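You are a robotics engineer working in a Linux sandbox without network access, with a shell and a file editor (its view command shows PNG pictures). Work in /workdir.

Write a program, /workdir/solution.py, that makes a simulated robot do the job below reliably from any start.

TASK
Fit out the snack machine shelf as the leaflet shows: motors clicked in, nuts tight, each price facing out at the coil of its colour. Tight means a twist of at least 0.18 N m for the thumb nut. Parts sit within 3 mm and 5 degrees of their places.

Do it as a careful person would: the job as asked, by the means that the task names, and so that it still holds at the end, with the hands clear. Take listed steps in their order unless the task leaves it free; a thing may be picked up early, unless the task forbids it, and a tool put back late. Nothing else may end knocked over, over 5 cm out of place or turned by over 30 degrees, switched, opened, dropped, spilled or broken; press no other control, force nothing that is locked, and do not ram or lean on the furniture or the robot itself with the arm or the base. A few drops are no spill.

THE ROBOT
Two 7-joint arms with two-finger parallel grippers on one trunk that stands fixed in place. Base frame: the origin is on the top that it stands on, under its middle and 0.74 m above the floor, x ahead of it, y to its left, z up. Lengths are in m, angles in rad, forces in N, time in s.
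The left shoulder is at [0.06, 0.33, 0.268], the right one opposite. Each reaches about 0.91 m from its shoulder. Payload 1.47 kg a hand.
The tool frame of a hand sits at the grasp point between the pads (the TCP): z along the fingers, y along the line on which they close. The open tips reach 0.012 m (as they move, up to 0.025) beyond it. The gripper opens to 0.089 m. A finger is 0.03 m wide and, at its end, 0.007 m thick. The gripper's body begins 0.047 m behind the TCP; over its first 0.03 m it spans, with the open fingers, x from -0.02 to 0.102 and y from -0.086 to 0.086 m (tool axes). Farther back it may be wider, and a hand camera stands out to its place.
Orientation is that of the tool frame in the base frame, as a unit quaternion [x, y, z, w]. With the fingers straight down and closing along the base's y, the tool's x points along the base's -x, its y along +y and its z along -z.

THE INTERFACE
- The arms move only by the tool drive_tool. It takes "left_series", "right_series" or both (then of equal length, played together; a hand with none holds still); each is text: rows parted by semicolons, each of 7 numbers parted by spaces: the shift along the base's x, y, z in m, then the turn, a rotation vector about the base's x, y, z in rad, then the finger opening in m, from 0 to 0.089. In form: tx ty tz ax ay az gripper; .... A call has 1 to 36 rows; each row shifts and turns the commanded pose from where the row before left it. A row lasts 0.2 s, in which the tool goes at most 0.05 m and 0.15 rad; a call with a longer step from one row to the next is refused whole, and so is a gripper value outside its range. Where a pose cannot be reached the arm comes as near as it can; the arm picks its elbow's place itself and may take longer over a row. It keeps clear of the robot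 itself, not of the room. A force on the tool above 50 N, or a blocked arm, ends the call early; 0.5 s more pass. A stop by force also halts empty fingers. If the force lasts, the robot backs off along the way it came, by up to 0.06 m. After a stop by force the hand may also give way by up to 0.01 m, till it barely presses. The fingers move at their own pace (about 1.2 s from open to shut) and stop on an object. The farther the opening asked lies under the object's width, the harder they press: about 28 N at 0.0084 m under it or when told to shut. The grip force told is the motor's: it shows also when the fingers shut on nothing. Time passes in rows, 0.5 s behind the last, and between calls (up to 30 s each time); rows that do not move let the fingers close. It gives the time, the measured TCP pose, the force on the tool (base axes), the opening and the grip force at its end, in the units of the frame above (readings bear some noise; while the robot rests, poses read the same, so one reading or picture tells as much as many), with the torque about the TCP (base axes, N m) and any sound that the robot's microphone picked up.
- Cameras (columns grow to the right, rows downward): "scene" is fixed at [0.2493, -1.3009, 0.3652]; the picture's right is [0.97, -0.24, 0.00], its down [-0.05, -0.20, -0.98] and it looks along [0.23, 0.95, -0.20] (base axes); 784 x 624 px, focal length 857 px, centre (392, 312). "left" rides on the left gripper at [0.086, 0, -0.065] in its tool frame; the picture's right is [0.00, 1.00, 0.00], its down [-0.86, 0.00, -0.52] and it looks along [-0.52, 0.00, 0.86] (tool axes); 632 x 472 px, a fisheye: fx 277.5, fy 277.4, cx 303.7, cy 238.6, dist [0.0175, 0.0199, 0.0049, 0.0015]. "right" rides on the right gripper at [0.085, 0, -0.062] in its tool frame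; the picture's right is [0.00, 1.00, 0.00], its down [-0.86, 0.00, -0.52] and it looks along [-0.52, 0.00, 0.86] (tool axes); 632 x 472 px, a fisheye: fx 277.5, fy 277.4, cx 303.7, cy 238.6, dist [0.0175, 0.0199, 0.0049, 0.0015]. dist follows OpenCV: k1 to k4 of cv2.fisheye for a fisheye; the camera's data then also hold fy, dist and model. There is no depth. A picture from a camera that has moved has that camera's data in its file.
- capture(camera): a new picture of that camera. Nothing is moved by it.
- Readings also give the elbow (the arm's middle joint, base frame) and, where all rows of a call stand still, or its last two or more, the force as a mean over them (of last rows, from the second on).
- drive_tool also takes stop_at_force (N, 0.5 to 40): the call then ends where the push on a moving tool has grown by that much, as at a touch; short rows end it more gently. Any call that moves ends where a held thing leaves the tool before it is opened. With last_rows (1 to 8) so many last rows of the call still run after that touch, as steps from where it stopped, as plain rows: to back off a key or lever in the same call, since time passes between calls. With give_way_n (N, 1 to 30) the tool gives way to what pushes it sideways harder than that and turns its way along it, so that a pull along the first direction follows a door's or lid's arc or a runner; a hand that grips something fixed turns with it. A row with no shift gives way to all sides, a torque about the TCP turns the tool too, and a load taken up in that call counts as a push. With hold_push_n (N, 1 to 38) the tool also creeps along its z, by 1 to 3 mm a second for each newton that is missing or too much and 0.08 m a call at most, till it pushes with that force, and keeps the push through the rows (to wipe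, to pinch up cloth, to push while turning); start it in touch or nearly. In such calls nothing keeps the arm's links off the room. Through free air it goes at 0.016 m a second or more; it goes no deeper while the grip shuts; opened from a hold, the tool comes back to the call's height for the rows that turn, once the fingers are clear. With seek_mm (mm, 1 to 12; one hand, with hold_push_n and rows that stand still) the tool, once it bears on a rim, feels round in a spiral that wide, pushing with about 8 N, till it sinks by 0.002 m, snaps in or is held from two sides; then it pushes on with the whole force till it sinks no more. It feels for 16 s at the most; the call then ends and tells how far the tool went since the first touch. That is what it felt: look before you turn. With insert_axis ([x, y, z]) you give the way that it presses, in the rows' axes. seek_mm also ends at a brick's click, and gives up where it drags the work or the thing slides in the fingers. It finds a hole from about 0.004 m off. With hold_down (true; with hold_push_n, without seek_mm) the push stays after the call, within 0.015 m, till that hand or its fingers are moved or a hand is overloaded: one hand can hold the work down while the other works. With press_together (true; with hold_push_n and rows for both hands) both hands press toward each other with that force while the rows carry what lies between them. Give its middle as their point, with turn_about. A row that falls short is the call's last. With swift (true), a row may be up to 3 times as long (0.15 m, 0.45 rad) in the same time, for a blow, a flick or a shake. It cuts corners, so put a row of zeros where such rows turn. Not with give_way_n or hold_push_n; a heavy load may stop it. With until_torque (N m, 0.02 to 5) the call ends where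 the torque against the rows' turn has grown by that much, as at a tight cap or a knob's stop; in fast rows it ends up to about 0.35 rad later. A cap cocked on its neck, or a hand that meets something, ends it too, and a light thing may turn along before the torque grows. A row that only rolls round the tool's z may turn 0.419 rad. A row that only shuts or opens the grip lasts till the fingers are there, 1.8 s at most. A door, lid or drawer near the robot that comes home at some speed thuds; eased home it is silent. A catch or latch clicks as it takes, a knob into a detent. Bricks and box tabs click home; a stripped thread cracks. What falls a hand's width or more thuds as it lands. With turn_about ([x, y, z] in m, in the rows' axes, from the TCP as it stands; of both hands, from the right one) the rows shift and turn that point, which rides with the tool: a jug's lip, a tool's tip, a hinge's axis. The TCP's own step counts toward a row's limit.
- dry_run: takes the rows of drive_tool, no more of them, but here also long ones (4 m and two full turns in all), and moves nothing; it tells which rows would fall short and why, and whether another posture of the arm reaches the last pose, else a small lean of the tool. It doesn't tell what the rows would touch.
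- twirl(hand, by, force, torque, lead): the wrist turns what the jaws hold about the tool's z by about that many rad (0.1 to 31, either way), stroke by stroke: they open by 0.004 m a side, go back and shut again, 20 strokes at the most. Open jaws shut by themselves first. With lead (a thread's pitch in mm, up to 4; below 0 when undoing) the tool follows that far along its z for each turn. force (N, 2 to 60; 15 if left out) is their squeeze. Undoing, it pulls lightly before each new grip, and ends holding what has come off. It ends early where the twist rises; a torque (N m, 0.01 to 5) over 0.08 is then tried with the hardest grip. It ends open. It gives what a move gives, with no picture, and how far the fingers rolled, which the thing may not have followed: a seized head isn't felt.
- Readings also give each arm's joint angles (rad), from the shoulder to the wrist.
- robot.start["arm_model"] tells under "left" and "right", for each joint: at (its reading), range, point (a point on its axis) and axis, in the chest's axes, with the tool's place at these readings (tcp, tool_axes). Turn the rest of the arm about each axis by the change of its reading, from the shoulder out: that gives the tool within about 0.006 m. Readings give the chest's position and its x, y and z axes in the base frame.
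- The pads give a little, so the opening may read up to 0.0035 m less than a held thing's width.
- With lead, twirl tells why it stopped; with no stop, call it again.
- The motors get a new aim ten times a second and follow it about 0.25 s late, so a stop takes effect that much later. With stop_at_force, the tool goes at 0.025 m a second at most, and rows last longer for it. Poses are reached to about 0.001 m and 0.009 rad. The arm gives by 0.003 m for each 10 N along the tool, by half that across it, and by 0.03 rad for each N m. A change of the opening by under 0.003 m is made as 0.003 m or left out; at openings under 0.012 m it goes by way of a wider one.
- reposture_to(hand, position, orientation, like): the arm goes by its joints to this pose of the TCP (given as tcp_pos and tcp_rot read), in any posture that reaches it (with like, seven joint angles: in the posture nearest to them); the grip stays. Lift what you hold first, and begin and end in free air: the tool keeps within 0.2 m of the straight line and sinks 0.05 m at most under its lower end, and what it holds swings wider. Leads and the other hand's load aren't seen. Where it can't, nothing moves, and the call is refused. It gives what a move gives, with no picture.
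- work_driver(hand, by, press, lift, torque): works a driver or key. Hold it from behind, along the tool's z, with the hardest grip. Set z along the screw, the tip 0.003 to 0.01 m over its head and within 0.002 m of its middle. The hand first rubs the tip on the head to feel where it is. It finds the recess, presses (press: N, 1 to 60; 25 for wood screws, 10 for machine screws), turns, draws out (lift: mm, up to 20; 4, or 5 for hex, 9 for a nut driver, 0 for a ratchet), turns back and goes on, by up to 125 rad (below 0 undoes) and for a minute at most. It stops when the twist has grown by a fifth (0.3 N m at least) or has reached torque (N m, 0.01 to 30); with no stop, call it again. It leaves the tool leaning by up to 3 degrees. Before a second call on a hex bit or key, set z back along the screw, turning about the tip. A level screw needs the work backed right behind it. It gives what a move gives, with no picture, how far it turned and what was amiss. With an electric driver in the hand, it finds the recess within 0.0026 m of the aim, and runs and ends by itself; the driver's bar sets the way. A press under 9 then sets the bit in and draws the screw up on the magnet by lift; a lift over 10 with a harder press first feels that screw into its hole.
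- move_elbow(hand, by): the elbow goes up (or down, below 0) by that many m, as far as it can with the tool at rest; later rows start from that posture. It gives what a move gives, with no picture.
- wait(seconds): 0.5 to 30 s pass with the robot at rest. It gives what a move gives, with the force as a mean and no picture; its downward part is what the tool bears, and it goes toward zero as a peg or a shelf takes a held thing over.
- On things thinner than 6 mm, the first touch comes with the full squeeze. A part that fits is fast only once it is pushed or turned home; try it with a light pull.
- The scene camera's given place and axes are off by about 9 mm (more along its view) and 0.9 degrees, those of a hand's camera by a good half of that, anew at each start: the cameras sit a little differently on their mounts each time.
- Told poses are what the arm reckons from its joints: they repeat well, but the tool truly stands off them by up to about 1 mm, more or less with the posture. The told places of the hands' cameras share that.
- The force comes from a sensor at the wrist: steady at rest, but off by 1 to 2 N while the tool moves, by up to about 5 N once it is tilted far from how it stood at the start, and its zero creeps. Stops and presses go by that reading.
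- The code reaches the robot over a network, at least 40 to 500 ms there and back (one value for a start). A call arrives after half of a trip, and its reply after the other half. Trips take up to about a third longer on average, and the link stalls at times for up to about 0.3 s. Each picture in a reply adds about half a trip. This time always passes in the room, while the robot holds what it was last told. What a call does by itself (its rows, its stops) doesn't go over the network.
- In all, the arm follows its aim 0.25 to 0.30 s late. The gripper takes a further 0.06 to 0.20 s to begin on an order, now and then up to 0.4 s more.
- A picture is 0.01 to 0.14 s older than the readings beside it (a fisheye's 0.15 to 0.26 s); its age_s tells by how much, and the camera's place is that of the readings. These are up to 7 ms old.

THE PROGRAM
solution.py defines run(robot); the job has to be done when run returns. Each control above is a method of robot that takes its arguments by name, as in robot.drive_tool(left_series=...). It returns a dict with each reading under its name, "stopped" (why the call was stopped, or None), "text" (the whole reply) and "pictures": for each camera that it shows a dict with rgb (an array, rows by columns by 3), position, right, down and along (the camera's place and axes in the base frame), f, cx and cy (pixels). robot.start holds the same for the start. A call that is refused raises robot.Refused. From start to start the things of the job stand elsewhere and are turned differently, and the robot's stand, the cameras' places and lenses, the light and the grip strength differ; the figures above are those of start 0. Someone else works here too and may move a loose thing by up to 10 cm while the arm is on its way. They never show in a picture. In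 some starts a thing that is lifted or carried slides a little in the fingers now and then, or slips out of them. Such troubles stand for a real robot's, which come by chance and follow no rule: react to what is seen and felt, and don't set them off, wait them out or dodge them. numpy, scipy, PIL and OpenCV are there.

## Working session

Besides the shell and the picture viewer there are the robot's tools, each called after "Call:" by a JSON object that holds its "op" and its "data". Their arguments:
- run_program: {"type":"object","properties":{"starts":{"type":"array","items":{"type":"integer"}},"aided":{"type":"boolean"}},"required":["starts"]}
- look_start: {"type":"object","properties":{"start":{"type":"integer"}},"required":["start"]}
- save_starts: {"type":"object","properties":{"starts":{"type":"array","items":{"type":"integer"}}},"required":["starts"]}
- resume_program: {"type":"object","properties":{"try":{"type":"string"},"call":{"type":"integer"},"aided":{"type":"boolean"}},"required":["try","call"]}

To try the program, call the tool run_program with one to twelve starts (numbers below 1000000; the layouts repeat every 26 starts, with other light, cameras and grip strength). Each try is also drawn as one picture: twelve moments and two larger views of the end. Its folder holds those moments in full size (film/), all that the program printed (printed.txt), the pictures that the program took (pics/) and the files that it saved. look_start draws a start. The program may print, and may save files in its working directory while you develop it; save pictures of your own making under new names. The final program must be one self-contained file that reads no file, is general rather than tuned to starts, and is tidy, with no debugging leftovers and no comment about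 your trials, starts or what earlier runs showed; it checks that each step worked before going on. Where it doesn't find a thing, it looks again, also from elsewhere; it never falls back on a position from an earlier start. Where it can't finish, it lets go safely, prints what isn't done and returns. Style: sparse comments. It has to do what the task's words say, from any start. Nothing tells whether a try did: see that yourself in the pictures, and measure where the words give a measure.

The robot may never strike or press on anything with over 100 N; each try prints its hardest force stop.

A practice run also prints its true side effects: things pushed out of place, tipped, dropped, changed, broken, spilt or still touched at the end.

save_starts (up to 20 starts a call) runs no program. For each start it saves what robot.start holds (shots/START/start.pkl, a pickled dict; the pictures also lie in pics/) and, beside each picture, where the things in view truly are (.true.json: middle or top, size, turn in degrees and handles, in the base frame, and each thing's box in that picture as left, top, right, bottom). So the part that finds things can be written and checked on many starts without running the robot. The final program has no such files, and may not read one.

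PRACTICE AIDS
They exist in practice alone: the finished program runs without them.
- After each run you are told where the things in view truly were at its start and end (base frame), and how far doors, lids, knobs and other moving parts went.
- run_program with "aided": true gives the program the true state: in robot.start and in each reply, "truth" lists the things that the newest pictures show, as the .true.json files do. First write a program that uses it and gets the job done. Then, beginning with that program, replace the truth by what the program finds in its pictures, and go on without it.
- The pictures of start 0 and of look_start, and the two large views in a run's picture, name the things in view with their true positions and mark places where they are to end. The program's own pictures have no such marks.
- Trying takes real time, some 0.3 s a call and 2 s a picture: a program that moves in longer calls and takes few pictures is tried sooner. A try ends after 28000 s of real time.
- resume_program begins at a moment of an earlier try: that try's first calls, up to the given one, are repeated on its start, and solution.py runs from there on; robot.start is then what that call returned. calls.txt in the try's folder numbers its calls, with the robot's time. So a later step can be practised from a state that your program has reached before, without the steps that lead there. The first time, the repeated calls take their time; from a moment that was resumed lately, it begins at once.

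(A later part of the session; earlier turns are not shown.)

```bash
cd /workdir; cat src/a_math.py src/b_shape.py src/c_kin.py
```

```text
"""Fit out the snack machine shelf: dividers, motors, coils, cover, thumb nuts, price tags."""
import itertools

import cv2
import numpy as np
from scipy.spatial import ConvexHull, cKDTree
from scipy.spatial.transform import Rotation

MM = 0.001
X, Y, Z = np.eye(3)


# ---------------------------------------------------------------- frames

def frame(rotation=np.eye(3), origin=(0, 0, 0)):
    T = np.eye(4)
    T[:3, :3] = rotation
    T[:3, 3] = origin
    return T


def shift(x=0.0, y=0.0, z=0.0):
    return frame(origin=(x, y, z))


def turn(axis, angle):
    return frame(Rotation.from_rotvec(np.asarray(axis, float) * angle).as_matrix())


def twist(v):
    return frame(Rotation.from_rotvec(v[3:]).as_matrix(), v[:3])


def untwist(T):
    return np.r_[T[:3, 3], Rotation.from_matrix(T[:3, :3]).as_rotvec()]


def inv(T):
    return frame(T[:3, :3].T, -T[:3, :3].T @ T[:3, 3])


def carry(T, points):
    return np.asarray(points, float) @ T[:3, :3].T + T[:3, 3]


def moved(T, by):
    return shift(*by) @ T


def unit(v):
    v = np.asarray(v, float)
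    return v / np.maximum(np.linalg.norm(v, axis=-1, keepdims=True), 1e-12)


def norm(v):
    return np.linalg.norm(v, axis=-1)


def wrap(angle):
    return (angle + np.pi) % (2 * np.pi) - np.pi


def heading(T):
    return np.arctan2(T[1, 0], T[0, 0])


def planar(x, y, yaw):
    return shift(x, y) @ turn(Z, yaw)


def hanging(position, yaw, lean=0.0):
    """Tool pose with the fingers down; the camera is on the side that yaw points to and rises with lean."""
    return shift(*position) @ turn(Z, yaw) @ turn(X, np.pi) @ turn(Y, lean)


# ---------------------------------------------------------------- shapes

class Solid:
    """A convex body, given by its corners in mm."""

    def __init__(self, corners, colour):
        self.corners, self.colour = np.array(corners, float) * MM, colour
        hull = ConvexHull(self.corners)
        self.triangles, self.normals = self.corners[hull.simplices], hull.equations[:, :3]
        first = np.unique(np.round(hull.equations, 6) + 0.0, axis=0, return_index=True)[1]
        self.planes = hull.equations[np.sort(first)]
        on = np.abs(self.corners @ self.planes[:, :3].T + self.planes[:, 3]) < 1e-7
        self.edges = [(*np.flatnonzero(on[:, i] & on[:, j])[:2], i, j)
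                      for i, j in itertools.combinations(range(len(self.planes)), 2)
                      if (on[:, i] & on[:, j]).sum() > 1]
        self.outline = np.vstack([np.linspace(self.corners[a], self.corners[b], 6) for a, b, _, _ in self.edges])


def box(xs, ys, zs, colour):
    return Solid(list(itertools.product(xs, ys, zs)), colour)


def prism(outline, axis, span, colour):
    return Solid([np.insert(np.array(p, float), axis, s) for s in span for p in outline], colour)


def ring(radius, count, centre=(0, 0), phase=0.0):
    angles = (np.arange(count) + phase) * 2 * np.pi / count
    return np.c_[np.cos(angles), np.sin(angles)] * radius + centre


class Shape:
    """Convex solids and a wire, sampled along their edges and over their faces."""

    def __init__(self, solids, step=3.0, wire=None, wire_radius=0.0):
        self.solids, self.step = solids, step * MM
        self.corners = np.vstack([s.corners for s in solids])
        self.planes = np.vstack([s.planes for s in solids])
        self.starts = np.cumsum([0] + [len(s.planes) for s in solids[:-1]])
        self.sample_edges(step * MM)
        self.sample_faces(2 * step * MM)
        self.wire = np.zeros((0, 3)) if wire is None else wire * MM
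        self.wire_runs = self.wire if wire is None else unit(np.gradient(wire, axis=0))
        self.wire_radius = wire_radius * MM
        self.cloud = np.vstack([self.corners, self.points, self.patches] + [
            self.wire + sense * self.wire_radius * side for sense in (1, -1) for side in (Y, np.cross(self.wire_runs, Y))])
        self.middle = (self.cloud.min(0) + self.cloud.max(0)) / 2
        self.radius = norm(self.cloud - self.middle).max()

    def sample_edges(self, step):
        rows, offset = [], 0
        for s in self.solids:
            for a, b, i, j in s.edges:
                length = norm(s.corners[a] - s.corners[b])
                count = int(round(length / step)) or int(length > 0.9 * MM)
                rows += [[a + offset, b + offset, (k + 0.5) / count, *s.planes[i, :3], *s.planes[j, :3]]
                         for k in range(count)]
            offset += len(s.corners)
        rows = np.array(rows)
        a, b = self.corners[rows[:, 0].astype(int)], self.corners[rows[:, 1].astype(int)]
        points, n1, n2 = a + (b - a) * rows[:, 2:3], rows[:, 3:6], rows[:, 6:9]
        bend = (n1 * n2).sum(1, keepdims=True)
        out1, out2, e = unit(n2 - bend * n1), unit(n1 - bend * n2), 0.05 * MM
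        flush = [self.inside(points + e * (out - n)) & ~self.inside(points + e * (out + n))
                 for out, n in ((out1, n1), (out2, n2))]
        buried = self.inside(points + e * (n1 - out1)) & self.inside(points + e * (n2 - out2))
        keep = ~(flush[0] | flush[1] | buried)
        self.rows, self.points, self.tangents = rows[keep, :3], points[keep], unit(b - a)[keep]
        self.sides, self.sharp = np.stack([n1, n2], 1)[keep], bend[keep, 0] < 0.8

    def sample_faces(self, step):
        random, found = np.random.default_rng(0), []
        for s in self.solids:
            sides = s.triangles[:, 1:] - s.triangles[:, :1]
            areas = norm(np.cross(sides[:, 0], sides[:, 1])) / 2
            count = int(areas.sum() / step ** 2) + 1
            pick = np.searchsorted(np.cumsum(areas), (np.arange(count) + 0.5) / count * areas.sum())
            points = np.einsum('nk,nkd->nd', random.dirichlet((1, 1, 1), count), s.triangles[pick])
            found.append(np.c_[points, s.normals[pick], np.full(count, s.colour)])
        found = np.vstack(found)
        found = found[~self.inside(found[:, :3] + 0.05 * MM * found[:, 3:6])]
        self.patches, self.patch_normals, self.patch_colours = found[:, :3], found[:, 3:6], found[:, 6].astype(int)

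    def gap(self, points):
        """A lower bound of the distance from each point to the solids; negative inside."""
        heights = points @ self.planes[:, :3].T + self.planes[:, 3]
        return np.maximum.reduceat(heights, self.starts, axis=1).min(1)

    def inside(self, points):
        return self.gap(points) < 0

    def hides(self, eye, points, grown=-0.06 * MM):
        near = self.planes[:, :3] @ eye + self.planes[:, 3] - grown
        far = points @ self.planes[:, :3].T + self.planes[:, 3] - grown
        cut = near / np.where(np.abs(near - far) < 1e-12, 1e-12, near - far)
        enter = np.where(near > 0, np.where(far > 0, 2.0, cut), 0.0)
        leave = np.where((near <= 0) & (far > 0), cut, 1.0)
        return (np.maximum.reduceat(enter, self.starts, axis=1) < np.minimum.reduceat(leave, self.starts, axis=1)).any(1)


# ---------------------------------------------------------------- arm kinematics

def spin(axis, angles):
    K = np.cross(np.eye(3), axis)
    return np.eye(3) + np.sin(angles)[:, None, None] * K + (1 - np.cos(angles))[:, None, None] * (K @ K)


class Chain:
    def __init__(self, model, chest):
        self.at = np.array(model['at'])
        self.range = np.array(model['range'])
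        self.points = carry(chest, model['point'])
        self.axes = unit(model['axis']) @ chest[:3, :3].T
        self.tool = chest @ frame(Rotation.from_matrix(np.array(model['tool_axes']).T).as_matrix(), model['tcp'])
        self.shoulder = self.points[0]
        self.sense = np.sign(self.axes[0, 2])

    def forward(self, q):
        q = np.atleast_2d(q) - self.at
        R, t = np.tile(np.eye(3), (len(q), 1, 1)), np.zeros((len(q), 3))
        points, axes = [], []
        for i in range(7):
            points.append(R @ self.points[i] + t)
            axes.append(R @ self.axes[i])
            R = R @ spin(self.axes[i], q[:, i])
            t = points[-1] - R @ self.points[i]
        T = np.tile(np.eye(4), (len(q), 1, 1))
        T[:, :3, :3] = R @ self.tool[:3, :3]
        T[:, :3, 3] = R @ self.tool[:3, 3] + t
        return T, np.stack(points, 1), np.stack(axes, 1)

    def settle(self, goals, q, rounds=30):
        """Newton steps toward the goals with the elbow's swing (third joint) held."""
        q, free = np.array(q, float), [0, 1, 3, 4, 5, 6]
        for _ in range(rounds):
            T, points, axes = self.forward(q)
            swing = Rotation.from_matrix(goals[:, :3, :3] @ T[:, :3, :3].transpose(0, 2, 1)).as_rotvec()
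            error = np.c_[goals[:, :3, 3] - T[:, :3, 3], 0.2 * swing]
            miss = norm(error)
            if miss.max() < 1e-5:
                break
            J = np.concatenate([np.cross(axes, T[:, None, :3, 3] - points), 0.2 * axes], 2)[:, free]
            step = np.linalg.solve(J @ J.transpose(0, 2, 1) + 1e-4 * np.eye(6), J @ error[..., None])[..., 0]
            q[:, free] += step / np.maximum(1, np.abs(step).max(1, keepdims=True) / 0.4)
        return q, miss < 5e-4

    def seeds(self, goals, swing, wrist):
        reach = goals[:, :3, 3] - 0.2 * goals[:, :3, 2] - self.shoulder
        azimuth = np.arctan2(reach[:, 1], reach[:, 0])
        far = np.clip(np.hypot(reach[:, 0], reach[:, 1]), 0.2, 0.75)
        q = np.zeros((len(goals), 7))
        q[:, 0] = self.sense * azimuth - swing * 0.8
        q[:, 1], q[:, 2], q[:, 3] = 2.6 * far - 1.15, swing, 3.4 - 2.6 * far
        q[:, 4], q[:, 5] = wrist, 1.0
        rest = self.forward(q)[0][:, :3, :3].transpose(0, 2, 1) @ goals[:, :3, :3]
        q[:, 6] = self.sense * np.arctan2(rest[:, 1, 0] - rest[:, 0, 1], rest[:, 0, 0] + rest[:, 1, 1])
        return q

    def room(self, q):
        return np.minimum(q - self.range[:, 0], self.range[:, 1] - q)
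```

```bash
cd /workdir; cat src/d_parts.py src/e_arm.py
```

```text
# ---------------------------------------------------------------- the parts (mm)

WOOD, DARK, BLACK, GREY, STEEL, WHITE, IVORY, BLUE, RED, YELLOW, GREEN = range(11)
LANES = {RED: -72, YELLOW: 0, GREEN: 72}
TURNS = {RED: 4, YELLOW: 5, GREEN: 7}
NAMES = {RED: 'red', YELLOW: 'yellow', GREEN: 'green'}
FLOOR, STUD_Y, POST_TOP, POCKET_Y = 5.8, 101.9, 63.5, -120.4


def tip(opening):
    """How far the finger tips reach beyond the TCP."""
    return (np.sqrt(55 ** 2 - (opening / MM / 2 - 9) ** 2) - 30.5) * MM


def hand_boxes(opening):
    o, t = opening / MM / 2, tip(opening) / MM
    finger = [((-15.6, 15.6), (o, o + 7), (t - 39, t)), ((-7.7, 7.7), (o, o + 14), (t - 39, t - 7.3)),
              ((-17, 17), (max(o - 16, 0), o + 22), (-50, t - 37)), ((-12, 12), (0, o + 36), (-60, min(t - 50, -36)))]
    body = [((-22, 22), (-64 - 0.55 * o, 64 + 0.55 * o), (-82, -45)), ((-42, 42), (-55, 55), (-160, -75)),
            ((20, 105), (-19, 19), (-135, -44)), ((-66, -20), (-26, 26), (-135, -86))]
    return np.array(finger + [(x, (-y[1], -y[0]), z) for x, y, z in finger] + body) * MM


def finger_shape(opening):
    o, t = opening / MM / 2, tip(opening) / MM
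    plate = [(s * x, z) for s in (1, -1) for x, z in ((13.6, t), (15.6, t - 2), (15.6, t - 39))]
    return Shape([solid for s in (1, -1) for solid in (
        prism(plate, 1, (s * (o + 0.2), s * (o + 7)), BLACK),
        box((-7.7, 7.7), (s * (o + 7), s * (o + 13.9)), (t - 39, t - 7.3), BLACK))], 2.0)


class Grasp:
    def __init__(self, pose, width, gapes, cost, firm):
        self.pose, self.width, self.gapes, self.cost, self.firm = pose, width * MM, np.array(gapes) * MM, cost, firm


def pinches(point, across, toward, leans, width, depth, spares=(20, 12, 7), cost=0.0, firm=False, sides=(0,)):
    """Grasps that close along across at a point, their tips depth beyond it. Firm ones may fit the part."""
    found = []
    for lean, sense, side in itertools.product(np.radians(leans), (1, -1), sides):
        axes = np.c_[np.cross(sense * across, toward), sense * across, toward]
        pose = shift(*np.array(point) * MM) @ turn(across, lean) @ frame(axes)
        found.append(Grasp(pose @ shift(side * MM, 0, depth * MM - tip(width * MM)), width,
                           [min(width + s, 88) for s in spares], cost + abs(side) / 20 + firm * 2 * abs(lean), firm))
    return found


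def resting(shape, down):
    T = frame(Rotation.align_vectors([-Z], [down])[0].as_matrix())
    return moved(T, (0, 0, -carry(T, shape.corners)[:, 2].min()))


def turns_about(point, axes, angles):
    centre = shift(*np.array(point) * MM)
    return [centre @ turn(axis, angle) @ inv(centre) for axis in axes for angle in np.radians(angles)]


class Kind:
    """A shape with the ways it can lie, be held and be mistaken. The rise takes it clear of its seat."""

    def __init__(self, name, colour, shape, downs=(-Z,), grasps=(), twins=(0.0,), rise=0.0, mixups=()):
        self.name, self.colour, self.shape, self.grasps, self.rise = name, colour, shape, list(grasps), rise * MM
        self.rests = [resting(shape, np.array(down, float)) for down in downs]
        self.twins, self.mixups = [turn(Z, angle) for angle in twins], list(mixups)
        self.hull = shape.cloud[ConvexHull(shape.cloud).vertices]
        self.bounds = np.stack([shape.cloud.min(0), shape.cloud.max(0)], 1)
        marked = shape.patches[shape.patch_colours == colour]
        self.mark, self.mark_size = marked.mean(0), np.sort(np.ptp(marked, axis=0))[1] * 0.6

    def foot(self, pose):
        return carry(pose, self.shape.corners)[:, 2].min()


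def shelf_kind():
    solids = [box((-108.2, 108.2), (-126, 123), (0, FLOOR), DARK), box((-108.2, 108.2), (123, 126), (0, 17), DARK),
              box((-108.2, 108.2), (-126, -114.4), (FLOOR, 9.1), DARK),
              box((-108.2, 108.2), (71.9, 75.9), (FLOOR, 23.2), DARK)]
    solids += [box(xs, (71.9, 75.9), (23.2, 37.2), DARK) for xs in ((-108.2, -78), (-66, -6), (6, 66), (78, 108.2))]
    for s in (1, -1):
        solids.append(box((s * 108.2, s * 111), (-126, 123), (0, 37), DARK))
        for x in LANES.values():
            edge = POCKET_Y + s * 5.8
            solids += [
                prism(ring(2.8, 8, (x + s * 12, 103.8)), 2, (FLOOR, 13), STEEL),
                prism([(x + s * u, z) for u, z in ((26.5, 9.1), (26.5, 20.2), (24.6, 20.2), (23.5, 17.7), (23.5, 9.1))],
                      1, (-126, -114.4), DARK),
                prism([(edge - s * v, z) for v, z in ((0, 9.1), (0, 20.2), (1.8, 20.2), (2.9, 17.7), (2.9, 9.1))],
                      0, (x - 26.5, x + 26.5), DARK)]
        for x, ys in itertools.product((-36, 36), ((-110.45, -102.4), (64, 71.9))):
            cheek = ((5.35, FLOOR), (5.35, 29.1), (3.8, 29.1), (2.46, 25.4), (2.46, FLOOR))
            solids.append(prism([(x + s * u, z) for u, z in cheek], 1, ys, DARK))
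        solids += [prism(ring(7, 6, (s * 36, STUD_Y), 0.5), 2, (FLOOR, POST_TOP), STEEL),
                   prism(ring(2.8, 12, (s * 36, STUD_Y)), 2, (POST_TOP, 76), STEEL),
                   box((s * 30.65, s * 41.35), (-114.1, -110.45), (FLOOR, 29.1), DARK)]
    return Kind('shelf', DARK, Shape(solids), mixups=turns_about((0, 0, 0), [Z], (90, 180, 270)))


def divider_kind():
    outline = [(-90.25, 0), (-90.25, 35.5), (-66.25, 56), (90.25, 56), (90.25, 0)]
    grasps = []
    for y in (0, -25, 25, -50, 50, 70):
        grasps += pinches((0, y, 45), X, -Z, (0, -15, 15, -30, 30), 4, 11, cost=abs(y) / 25, firm=True)
    for y in (0, -25, 25):
        grasps += pinches((0, y, 28), Z, X, (0, 180), 56, 1.5, cost=abs(y) / 50)
    return Kind('divider', GREY, Shape([prism(outline, 0, (-2, 2), GREY)]), (-Z, X, -X), grasps, rise=26,
                mixups=turns_about((0, 0, 28), np.eye(3), [180]))


def motor_kind():
    solids = [box((-20, 20), (-15, 12), (0, 11), BLUE), box((-19.8, 19.8), (-11.8, 11.8), (11, 56.8), BLUE),
              box((-17, 17), (-9, 9), (56.8, 57.1), WHITE), box((-14, 14), (-27, -11.8), (11, 19), IVORY)]
    solids += [prism([(s * x, z) for x, z in ((14, 19), (14, 44), (5.9, 44), (4.4, 41), (4.4, 19))],
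                     1, (-27, -11.8), IVORY) for s in (1, -1)]
    around = range(0, 360, 15)
    grasps = pinches((0, 0, 51), Y, -Z, (0,), 24, 5.5, firm=True)
    grasps += pinches((0, 0, 30), X, -Z, around, 40, 8, (24, 14, 8))
    grasps += pinches((0, 0, 44), X, -Z, around, 40, 8, (24, 14, 8), cost=0.6)
    grasps += pinches((0, -7.5, 28), Y, -Z, around, 39, 4, (24, 14, 8), cost=0.8)
    grasps += pinches((0, 0, 28.5), Z, X, range(0, 360, 30), 57, 6, cost=1.0)
    return Kind('motor', BLUE, Shape(solids, 2.0), (-Z, -Y, Y, X, -X, Z), grasps, rise=14,
                mixups=turns_about((0, 0, 28.5), np.eye(3), [180]))


def coil_kind(colour):
    pitch = 160 / TURNS[colour]

    def wire(t):
        angle = 2 * np.pi * (t + 0.75)
        return np.stack([25.5 * np.cos(angle), -4 - pitch * t, 27.2 + 25.5 * np.sin(angle)], -1)

    solids = [prism(ring(29.39, 8, (0, 27.2), 0.5), 1, (-6, 6), colour), box((-4, 4), (6, 28), (22.2, 32.2), colour)]
    grasps = []
    for t in np.arange(0.5, TURNS[colour], 1 / 24):
        point = wire(t)
        inward = unit(np.array([0, point[1], 27.2]) - point)
        if abs(point[1] + 58) < 34:
            across = unit(np.cross(wire(t + 1e-3) - wire(t - 1e-3), inward))
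            firm = inward[2] < -0.85
            cost = abs(point[1] + 58) / 15 + firm * 3 * abs(inward[0])
            grasps += pinches(point, across, inward, (0,), 4, 6.5, (min(pitch - 14.5, 14), 6), cost, firm)
    helix = wire(np.linspace(0.1, TURNS[colour], 44 * TURNS[colour]))
    downs = [(np.sin(a), 0, -np.cos(a)) for a in np.arange(8) * np.pi / 4]
    return Kind(NAMES[colour] + ' coil', colour, Shape(solids, 2.5, helix, 2.0), downs, grasps, rise=30,
                mixups=turns_about((0, 0, 27.2), [Y], range(45, 360, 45)))


def cover_kind():
    solids = [box((-104, 104), (-24, 24), (0, 2.6), STEEL), box((-4, 4), (-18, 18), (2.6, 21), BLACK)]
    grasps = pinches((0, 0, 13), X, -Z, (0,), 8, 8, firm=True) + pinches((0, 0, 16), X, -Z, (-20, 20), 8, 6, firm=True)
    for x in (-25, 25):
        grasps += pinches((x, 0, 1.3), Y, Z, (0, 180), 48, 1, cost=1.0)
    return Kind('cover', STEEL, Shape(solids), (-Z, (0.19, 0, 1), (0, 0.7, 1)), grasps, (0, np.pi), rise=16)


def nut_kind():
    solids = [prism(ring(12.2, 24), 2, (4, 16), BLACK), prism(ring(8, 16), 2, (0, 4), BLACK)]
    grasps = []
    for angle in np.radians(range(0, 180, 30)):
        across = np.array([np.cos(angle), np.sin(angle), 0])
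        grasps += pinches((0, 0, 11), across, -Z, (0,), 24, 4, firm=True)
        grasps += pinches((0, 0, 10), across, -Z, (30, 60, 120, 150, 210, 240, 300, 330), 24, 3, sides=(-9, 9))
    return Kind('thumb nut', BLACK, Shape(solids, 2.0), (-Z, Z, X), grasps, np.arange(12) * np.pi / 6, rise=8,
                mixups=turns_about((0, 0, 8), [X], [180]))


def tag_kind(colour):
    solids = [box((-23, 23), (-2.4, 2.4), (0, 32), colour), box((-18, 18), (-2.6, -2.4), (14, 29), WHITE)]
    grasps = pinches((0, 0, 25), Y, -Z, (0,), 4.8, 6, firm=True)
    grasps += pinches((0, 0, 27), Y, -Z, (-20, 20), 4.8, 5, firm=True)
    grasps += pinches((0, 0, 8), X, Y, (0, 180), 46, 1.9) + pinches((0, 0, 16), Z, Y, (0, 180), 32, 1.9, cost=1.0)
    return Kind(NAMES[colour] + ' price tag', colour, Shape(solids, 2.0), (-Z, -Y, Y), grasps, rise=13,
                mixups=turns_about((0, 0, 16), np.eye(3), [180]))


SHELF, DIVIDER, MOTOR, COVER, NUT = shelf_kind(), divider_kind(), motor_kind(), cover_kind(), nut_kind()
COILS = {colour: coil_kind(colour) for colour in LANES}
TAGS = {colour: tag_kind(colour) for colour in LANES}
LEAFLET = Kind('leaflet', WHITE, Shape([prism([(-96.5, 1), (53.5, 264.4), (55, 263.4), (-95, 0)], 0, (-210, 210), WHITE),
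                                        box((-210, 210), (-90, 96.5), (0, 2), STEEL)], 6.0))
RACK = Kind('rack', WOOD, Shape([box((-42, 42), (-60, 60), (0, 4), WOOD)]
                                + [box((-42, 42), (y - 6, y + 6), (4, 22), WOOD) for y in (-50, 50)]))
HOLDER = Kind('holder', WOOD, Shape([box((-30, 30), (-72, 72), (0, 4), WOOD)]
                                    + [box((-26, 26), (y - 5.5, y + 5.5), (4, 15), WOOD) for y in (-55, 0, 55)]))
FULL_RACK = Kind('rack of dividers', GREY, Shape(RACK.shape.solids + [
    Solid(DIVIDER.shape.corners / MM + (x, 0, 8), GREY) for x in (-22, 22)]), mixups=[turn(Z, np.pi)])
COLUMN = Kind('column', WHITE, Shape([prism(ring(radius, 12), 2, zs, WHITE) for radius, zs in (
    (65, (0, 14)), (49, (14, 200)), (72, (200, 330)))] + [box((-95, -40), (-15, 15), (20, 60), WHITE)], 6.0))
MAST = Kind('mast', BLACK, Shape([
    prism(ring(47, 12), 2, (0, 60), BLACK), box((-128, 80), (-28, 28), (60, 116), BLACK),
    prism([(-24, 116), (24, 116), (-20, 800), (-130, 800)], 1, (-21, 21), BLACK)], 6.0))


class Thing:
    """A part at a pose in the base frame or, while an arm holds it, in that arm's tool frame."""

    def __init__(self, kind, pose):
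        self.kind, self.pose = kind, pose
        self.arm = self.seat = None
        self.lost = self.tilted = False
        self.haunts, self.failures = [], {}

    @property
    def middle(self):
        return carry(self.pose, self.kind.shape.middle)


# ---------------------------------------------------------------- arms

class Snag(Exception):
    """A step did not go as planned."""


BALL = np.array([unit(v) for v in itertools.product((-1, 0, 1), repeat=3) if any(v)])
LINK_RADII = np.array([0.065, 0.065, 0.068, 0.06, 0.056, 0.056, 0.06, 0.058, 0.05])


def corners_of(boxes):
    return np.concatenate([boxes[:, [0, 1, 2], pick] for pick in itertools.product((0, 1), repeat=3)])


def box_gaps(boxes, points):
    return norm(np.maximum(np.abs(points[:, None] - boxes.mean(2)) - np.ptp(boxes, axis=2) / 2, 0))


def between(start, end, reach, swing=0.13):
    """Poses along a straight move, at most reach and swing apart."""
    step, roll = end[:3, 3] - start[:3, 3], untwist(end @ inv(start))[3:]
    count = int(max(1, np.ceil(norm(step) / reach), np.ceil(norm(roll) / swing)))
    return [frame(Rotation.from_rotvec(roll * s).as_matrix() @ start[:3, :3], start[:3, 3] + step * s)
            for s in np.arange(1, count + 1) / count]


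class Surroundings:
    """What an arm has to keep clear of: points on things, the table top and the walls."""

    def __init__(self, points, column, floor, walls):
        self.points, self.floor, self.walls = np.vstack([points, column]), floor, walls
        self.tree = cKDTree(points)

    def room_gap(self, points):
        return (self.walls[:, 2] - points[:, :2] @ self.walls[:, :2].T).min(initial=1.0)

    def boxes_gap(self, T, boxes):
        local = carry(inv(T), self.points)
        local = local[((local > boxes[..., 0].min(0) - 0.03) & (local < boxes[..., 1].max(0) + 0.03)).all(1)]
        return box_gaps(boxes, local).min(initial=0.03)

    def hand_gap(self, T, opening):
        boxes = hand_boxes(opening)
        corners = carry(T, corners_of(boxes))
        gap = min(corners[:, 2].min() - self.floor, self.room_gap(corners))
        return gap if gap < 0 else min(gap, self.boxes_gap(T, boxes))

    def load_gap(self, T, kind):
        hull = carry(T, kind.hull)
        return min(hull[:, 2].min() - self.floor, self.room_gap(hull), self.boxes_gap(T, kind.bounds[None]))

    def links_gap(self, centres):
        gaps = np.minimum(self.tree.query(centres, distance_upper_bound=0.2)[0], centres[..., 2] - self.floor)
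        walls = (self.walls[:, 2] + 0.03 - centres[..., :2] @ self.walls[:, :2].T).min(-1, initial=1.0)
        return (np.minimum(gaps, walls) - LINK_RADII).min(-1)


class Arm:
    def __init__(self, robot, state, name):
        self.robot, self.state, self.name = robot, state, name
        self.chain = Chain(state['arm_model'][name], frame(np.array(state['chest axes']).T, state['chest position']))
        self.aim, self.jaw, self.load = self.pose, min(self.read('opening'), 0.089), None
        self.column, self.camera = Thing(COLUMN, shift(*self.chain.shoulder[:2])), None

    def read(self, key):
        return np.array(self.state[f'{self.name}_{key}'], float)

    @property
    def pose(self):
        return frame(Rotation.from_quat(self.read('tcp_rot')).as_matrix(), self.read('tcp_pos'))

    @property
    def joints(self):
        return self.read('joint angles')

    def links(self, q):
        T, points, _ = self.chain.forward(q)
        shoulder, elbow, wrist, flange = points[:, 0], points[:, 3], points[:, 5], T[:, :3, 3] - 0.165 * T[:, :3, 2]
        return np.stack([shoulder + (points[:, 2] - shoulder) * s for s in (0.45, 0.8)]
                        + [elbow + (wrist - elbow) * s for s in (0, 0.25, 0.5, 0.75, 1)]
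                        + [flange - 0.075 * T[:, :3, 2], flange], 1)

    def cloud(self, q=None):
        q = self.joints if q is None else q
        balls = self.links(q)[0][:, None] + LINK_RADII[:, None, None] * BALL
        boxes = hand_boxes(self.read('opening'))
        hand = boxes.mean(2)[:, None] + np.ptp(boxes, axis=2)[:, None] / 2 * np.sign(BALL)
        return np.vstack([balls.reshape(-1, 3), carry(self.chain.forward(q)[0][0], hand.reshape(-1, 3))])

    def postures(self, goals):
        """The handiest joint angles for each tool pose and their cost, which is infinite out of reach."""
        goals = np.array(goals).reshape(-1, 4, 4)
        best, costs = np.zeros((len(goals), 7)), np.full(len(goals), np.inf)
        for swing, wrist in ((0, 0), (0, 1.3), (0, -1.3), (0.6, 0), (-0.6, 0), (1.1, 0.8), (-1.1, -0.8)):
            pending = np.flatnonzero(costs > 0.5 + 2 * abs(swing))
            if len(pending):
                q, found = self.chain.settle(goals[pending], self.chain.seeds(goals[pending], swing, wrist), 18)
                q[:, [0, 4, 6]] = wrap(q[:, [0, 4, 6]])
                cost = np.where(found, self.strain(q), np.inf)
                better = cost < costs[pending]
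                best[pending[better]], costs[pending[better]] = q[better], cost[better]
        return best, costs

    def strain(self, q):
        room = self.chain.room(q)
        tight = np.maximum(1 - room / (0.3, 0.3, 0.3, 0.2, 0.5, 0.3, 0.55), 0)
        cost = (4 * (tight ** 2).sum(1) + 2 * np.abs(q[:, 2]) + 0.3 * q[:, 4] ** 2
                + 2 * np.exp(-(q[:, 5] / 0.25) ** 2) + 3 * np.maximum(q[:, 3] * -1 + 1.0, 0))
        return np.where(room.min(1) > 0.04, cost, np.inf)

    def route(self, around, start, q0, goal, q1, opening, load=None):
        """The lowest clear way that rises, crosses over and comes down; load is a kind and its pose in the hand."""
        ends, level = np.array([start, goal]), max(start[2, 3], goal[2, 3])
        margin = 0.009 + 0.05 * load[0].shape.radius if load else 0.022
        for rise in (-1, 0, 0.012, 0.025, 0.04, 0.055, 0.07, 0.09, 0.12, 0.16, 0.2, 0.25, 0.3):
            tops = ends.copy()
            tops[:, 2, 3] = np.maximum(tops[:, 2, 3], level + rise)
            q, found = self.chain.settle(tops, np.array([q0, q1]))
            if not found.all() or self.chain.room(q).min() < 0:
                continue
            count = int(max(norm(tops[0, :3, 3] - tops[1, :3, 3]) / 0.015, np.abs(q[1] - q[0]).max() / 0.1)) + 3
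            s = np.linspace(0, 1, count)
            joints = q[0] + s[:, None] * (q[1] - q[0])
            plain = self.chain.forward(joints)[0]
            for bulge in (0, -0.07, 0.07, -0.14) if load else (0,):
                poses, path = plain.copy(), joints
                if load:
                    poses[:, 2, 3] = np.interp(s, (0, 1), tops[:, 2, 3])
                    poses[:, :2, 3] += (bulge * np.sin(np.pi * s))[:, None] * unit(poses[:, :2, 3] - self.chain.shoulder[:2])
                    path, found = self.chain.settle(poses, joints, 8)
                    if not found.all() or self.chain.room(path).min() < 0.02:
                        continue
                need = np.minimum(margin, 0.002 + 0.5 * norm(poses[:, None, :3, 3] - ends[:, :3, 3]).min(1))
                order = np.argsort(np.arange(count) * 0.382 % 1)
                if around.links_gap(self.links(path)).min() > 0.005 and all(
                        around.hand_gap(poses[i], opening) > need[i]
                        and (not load or around.load_gap(poses[i] @ load[1], load[0]) > need[i]) for i in order):
                    return poses, q[1]
        return None

    def call(self, control, **arguments):
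        self.state.update({'heard': None, **getattr(self.robot, control)(**arguments)})
        return self.state['stopped']

    def drive(self, poses, jaw=None, **options):
        """Plays tool poses as rows and tells why the call stopped, if it did."""
        self.jaw = self.jaw if jaw is None else jaw
        stopped = None
        for first in range(0, len(poses), 36):
            rows = []
            for T in poses[first:first + 36]:
                rows.append([*(T[:3, 3] - self.aim[:3, 3]), *untwist(T @ inv(self.aim))[3:], self.jaw])
                self.aim = T
            series = '; '.join(' '.join(f'{v:.5f}' for v in row) for row in rows)
            stopped = self.call('drive_tool', **{self.name + '_series': series}, **options)
            if stopped:
                break
        self.catch_up(stopped or 'hold_push_n' in options)
        return stopped

    def catch_up(self, fully):
        lag = untwist(inv(self.aim) @ self.pose)
        fully = fully or norm(lag[:3]) > 0.0025 or norm(lag[3:]) > 0.03
        self.aim = self.pose if fully else self.aim @ twist(0.15 * lag)

    def follow(self, poses, jaw=None):
        stopped = self.drive(poses, jaw)
        miss = untwist(inv(poses[-1]) @ self.pose)
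        if stopped or norm(miss[:3]) > 0.004 or norm(miss[3:]) > 0.04:
            raise Snag(stopped or 'the arm fell short')

    def glide(self, goal, reach=0.03, jaw=None):
        self.follow(between(self.aim, goal, reach), jaw)

    def feel(self, goal, force, reach=0.004):
        """Moves until it gets there or touches something, and tells whether it touched."""
        stopped = self.drive(between(self.aim, goal, reach), stop_at_force=force)
        if stopped and 'force' not in stopped:
            raise Snag(stopped)
        return bool(stopped)

    def set_jaw(self, opening):
        self.drive([self.aim], opening)

    def travel(self, around, goal, q, jaw=None):
        opening = self.read('opening') if jaw is None else max(jaw, self.read('opening'))
        load = self.load and (self.load.kind, self.load.pose)
        found = self.route(around, self.aim, self.joints, goal, q, opening, load)
        if found is None:
            raise Snag('no clear way')
        poses, q_top = found
        if not load and np.abs(q - self.joints).max() > 0.35:
            if norm(poses[0][:3, 3] - self.aim[:3, 3]) > 0.003:
                self.glide(poses[0], 0.04)
            if self.reposture(poses[-1], q_top):
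                if jaw is not None or norm(goal[:3, 3] - self.aim[:3, 3]) > 0.001:
                    self.glide(goal, 0.04, jaw)
                return
        way = between(self.aim, poses[0], 0.025) + [poses[0]]
        for ahead, T in zip(poses[2:], poses[1:]):
            step = untwist(inv(way[-1]) @ ahead)
            if norm(step[:3]) > 0.036 or norm(step[3:]) > 0.14:
                way += between(way[-1], T, 0.045, 0.145)
        way += between(way[-1], poses[-1], 0.045, 0.145) + [poses[-1]] + between(poses[-1], goal, 0.025)
        self.follow(way, jaw)

    def reposture(self, goal, q):
        try:
            stopped = self.call('reposture_to', hand=self.name, position=goal[:3, 3].tolist(), like=q.tolist(),
                                orientation=Rotation.from_matrix(goal[:3, :3]).as_quat().tolist())
        except self.robot.Refused:
            return False
        self.aim = goal
        self.catch_up(stopped)
        if stopped:
            raise Snag(stopped)
        return True
```

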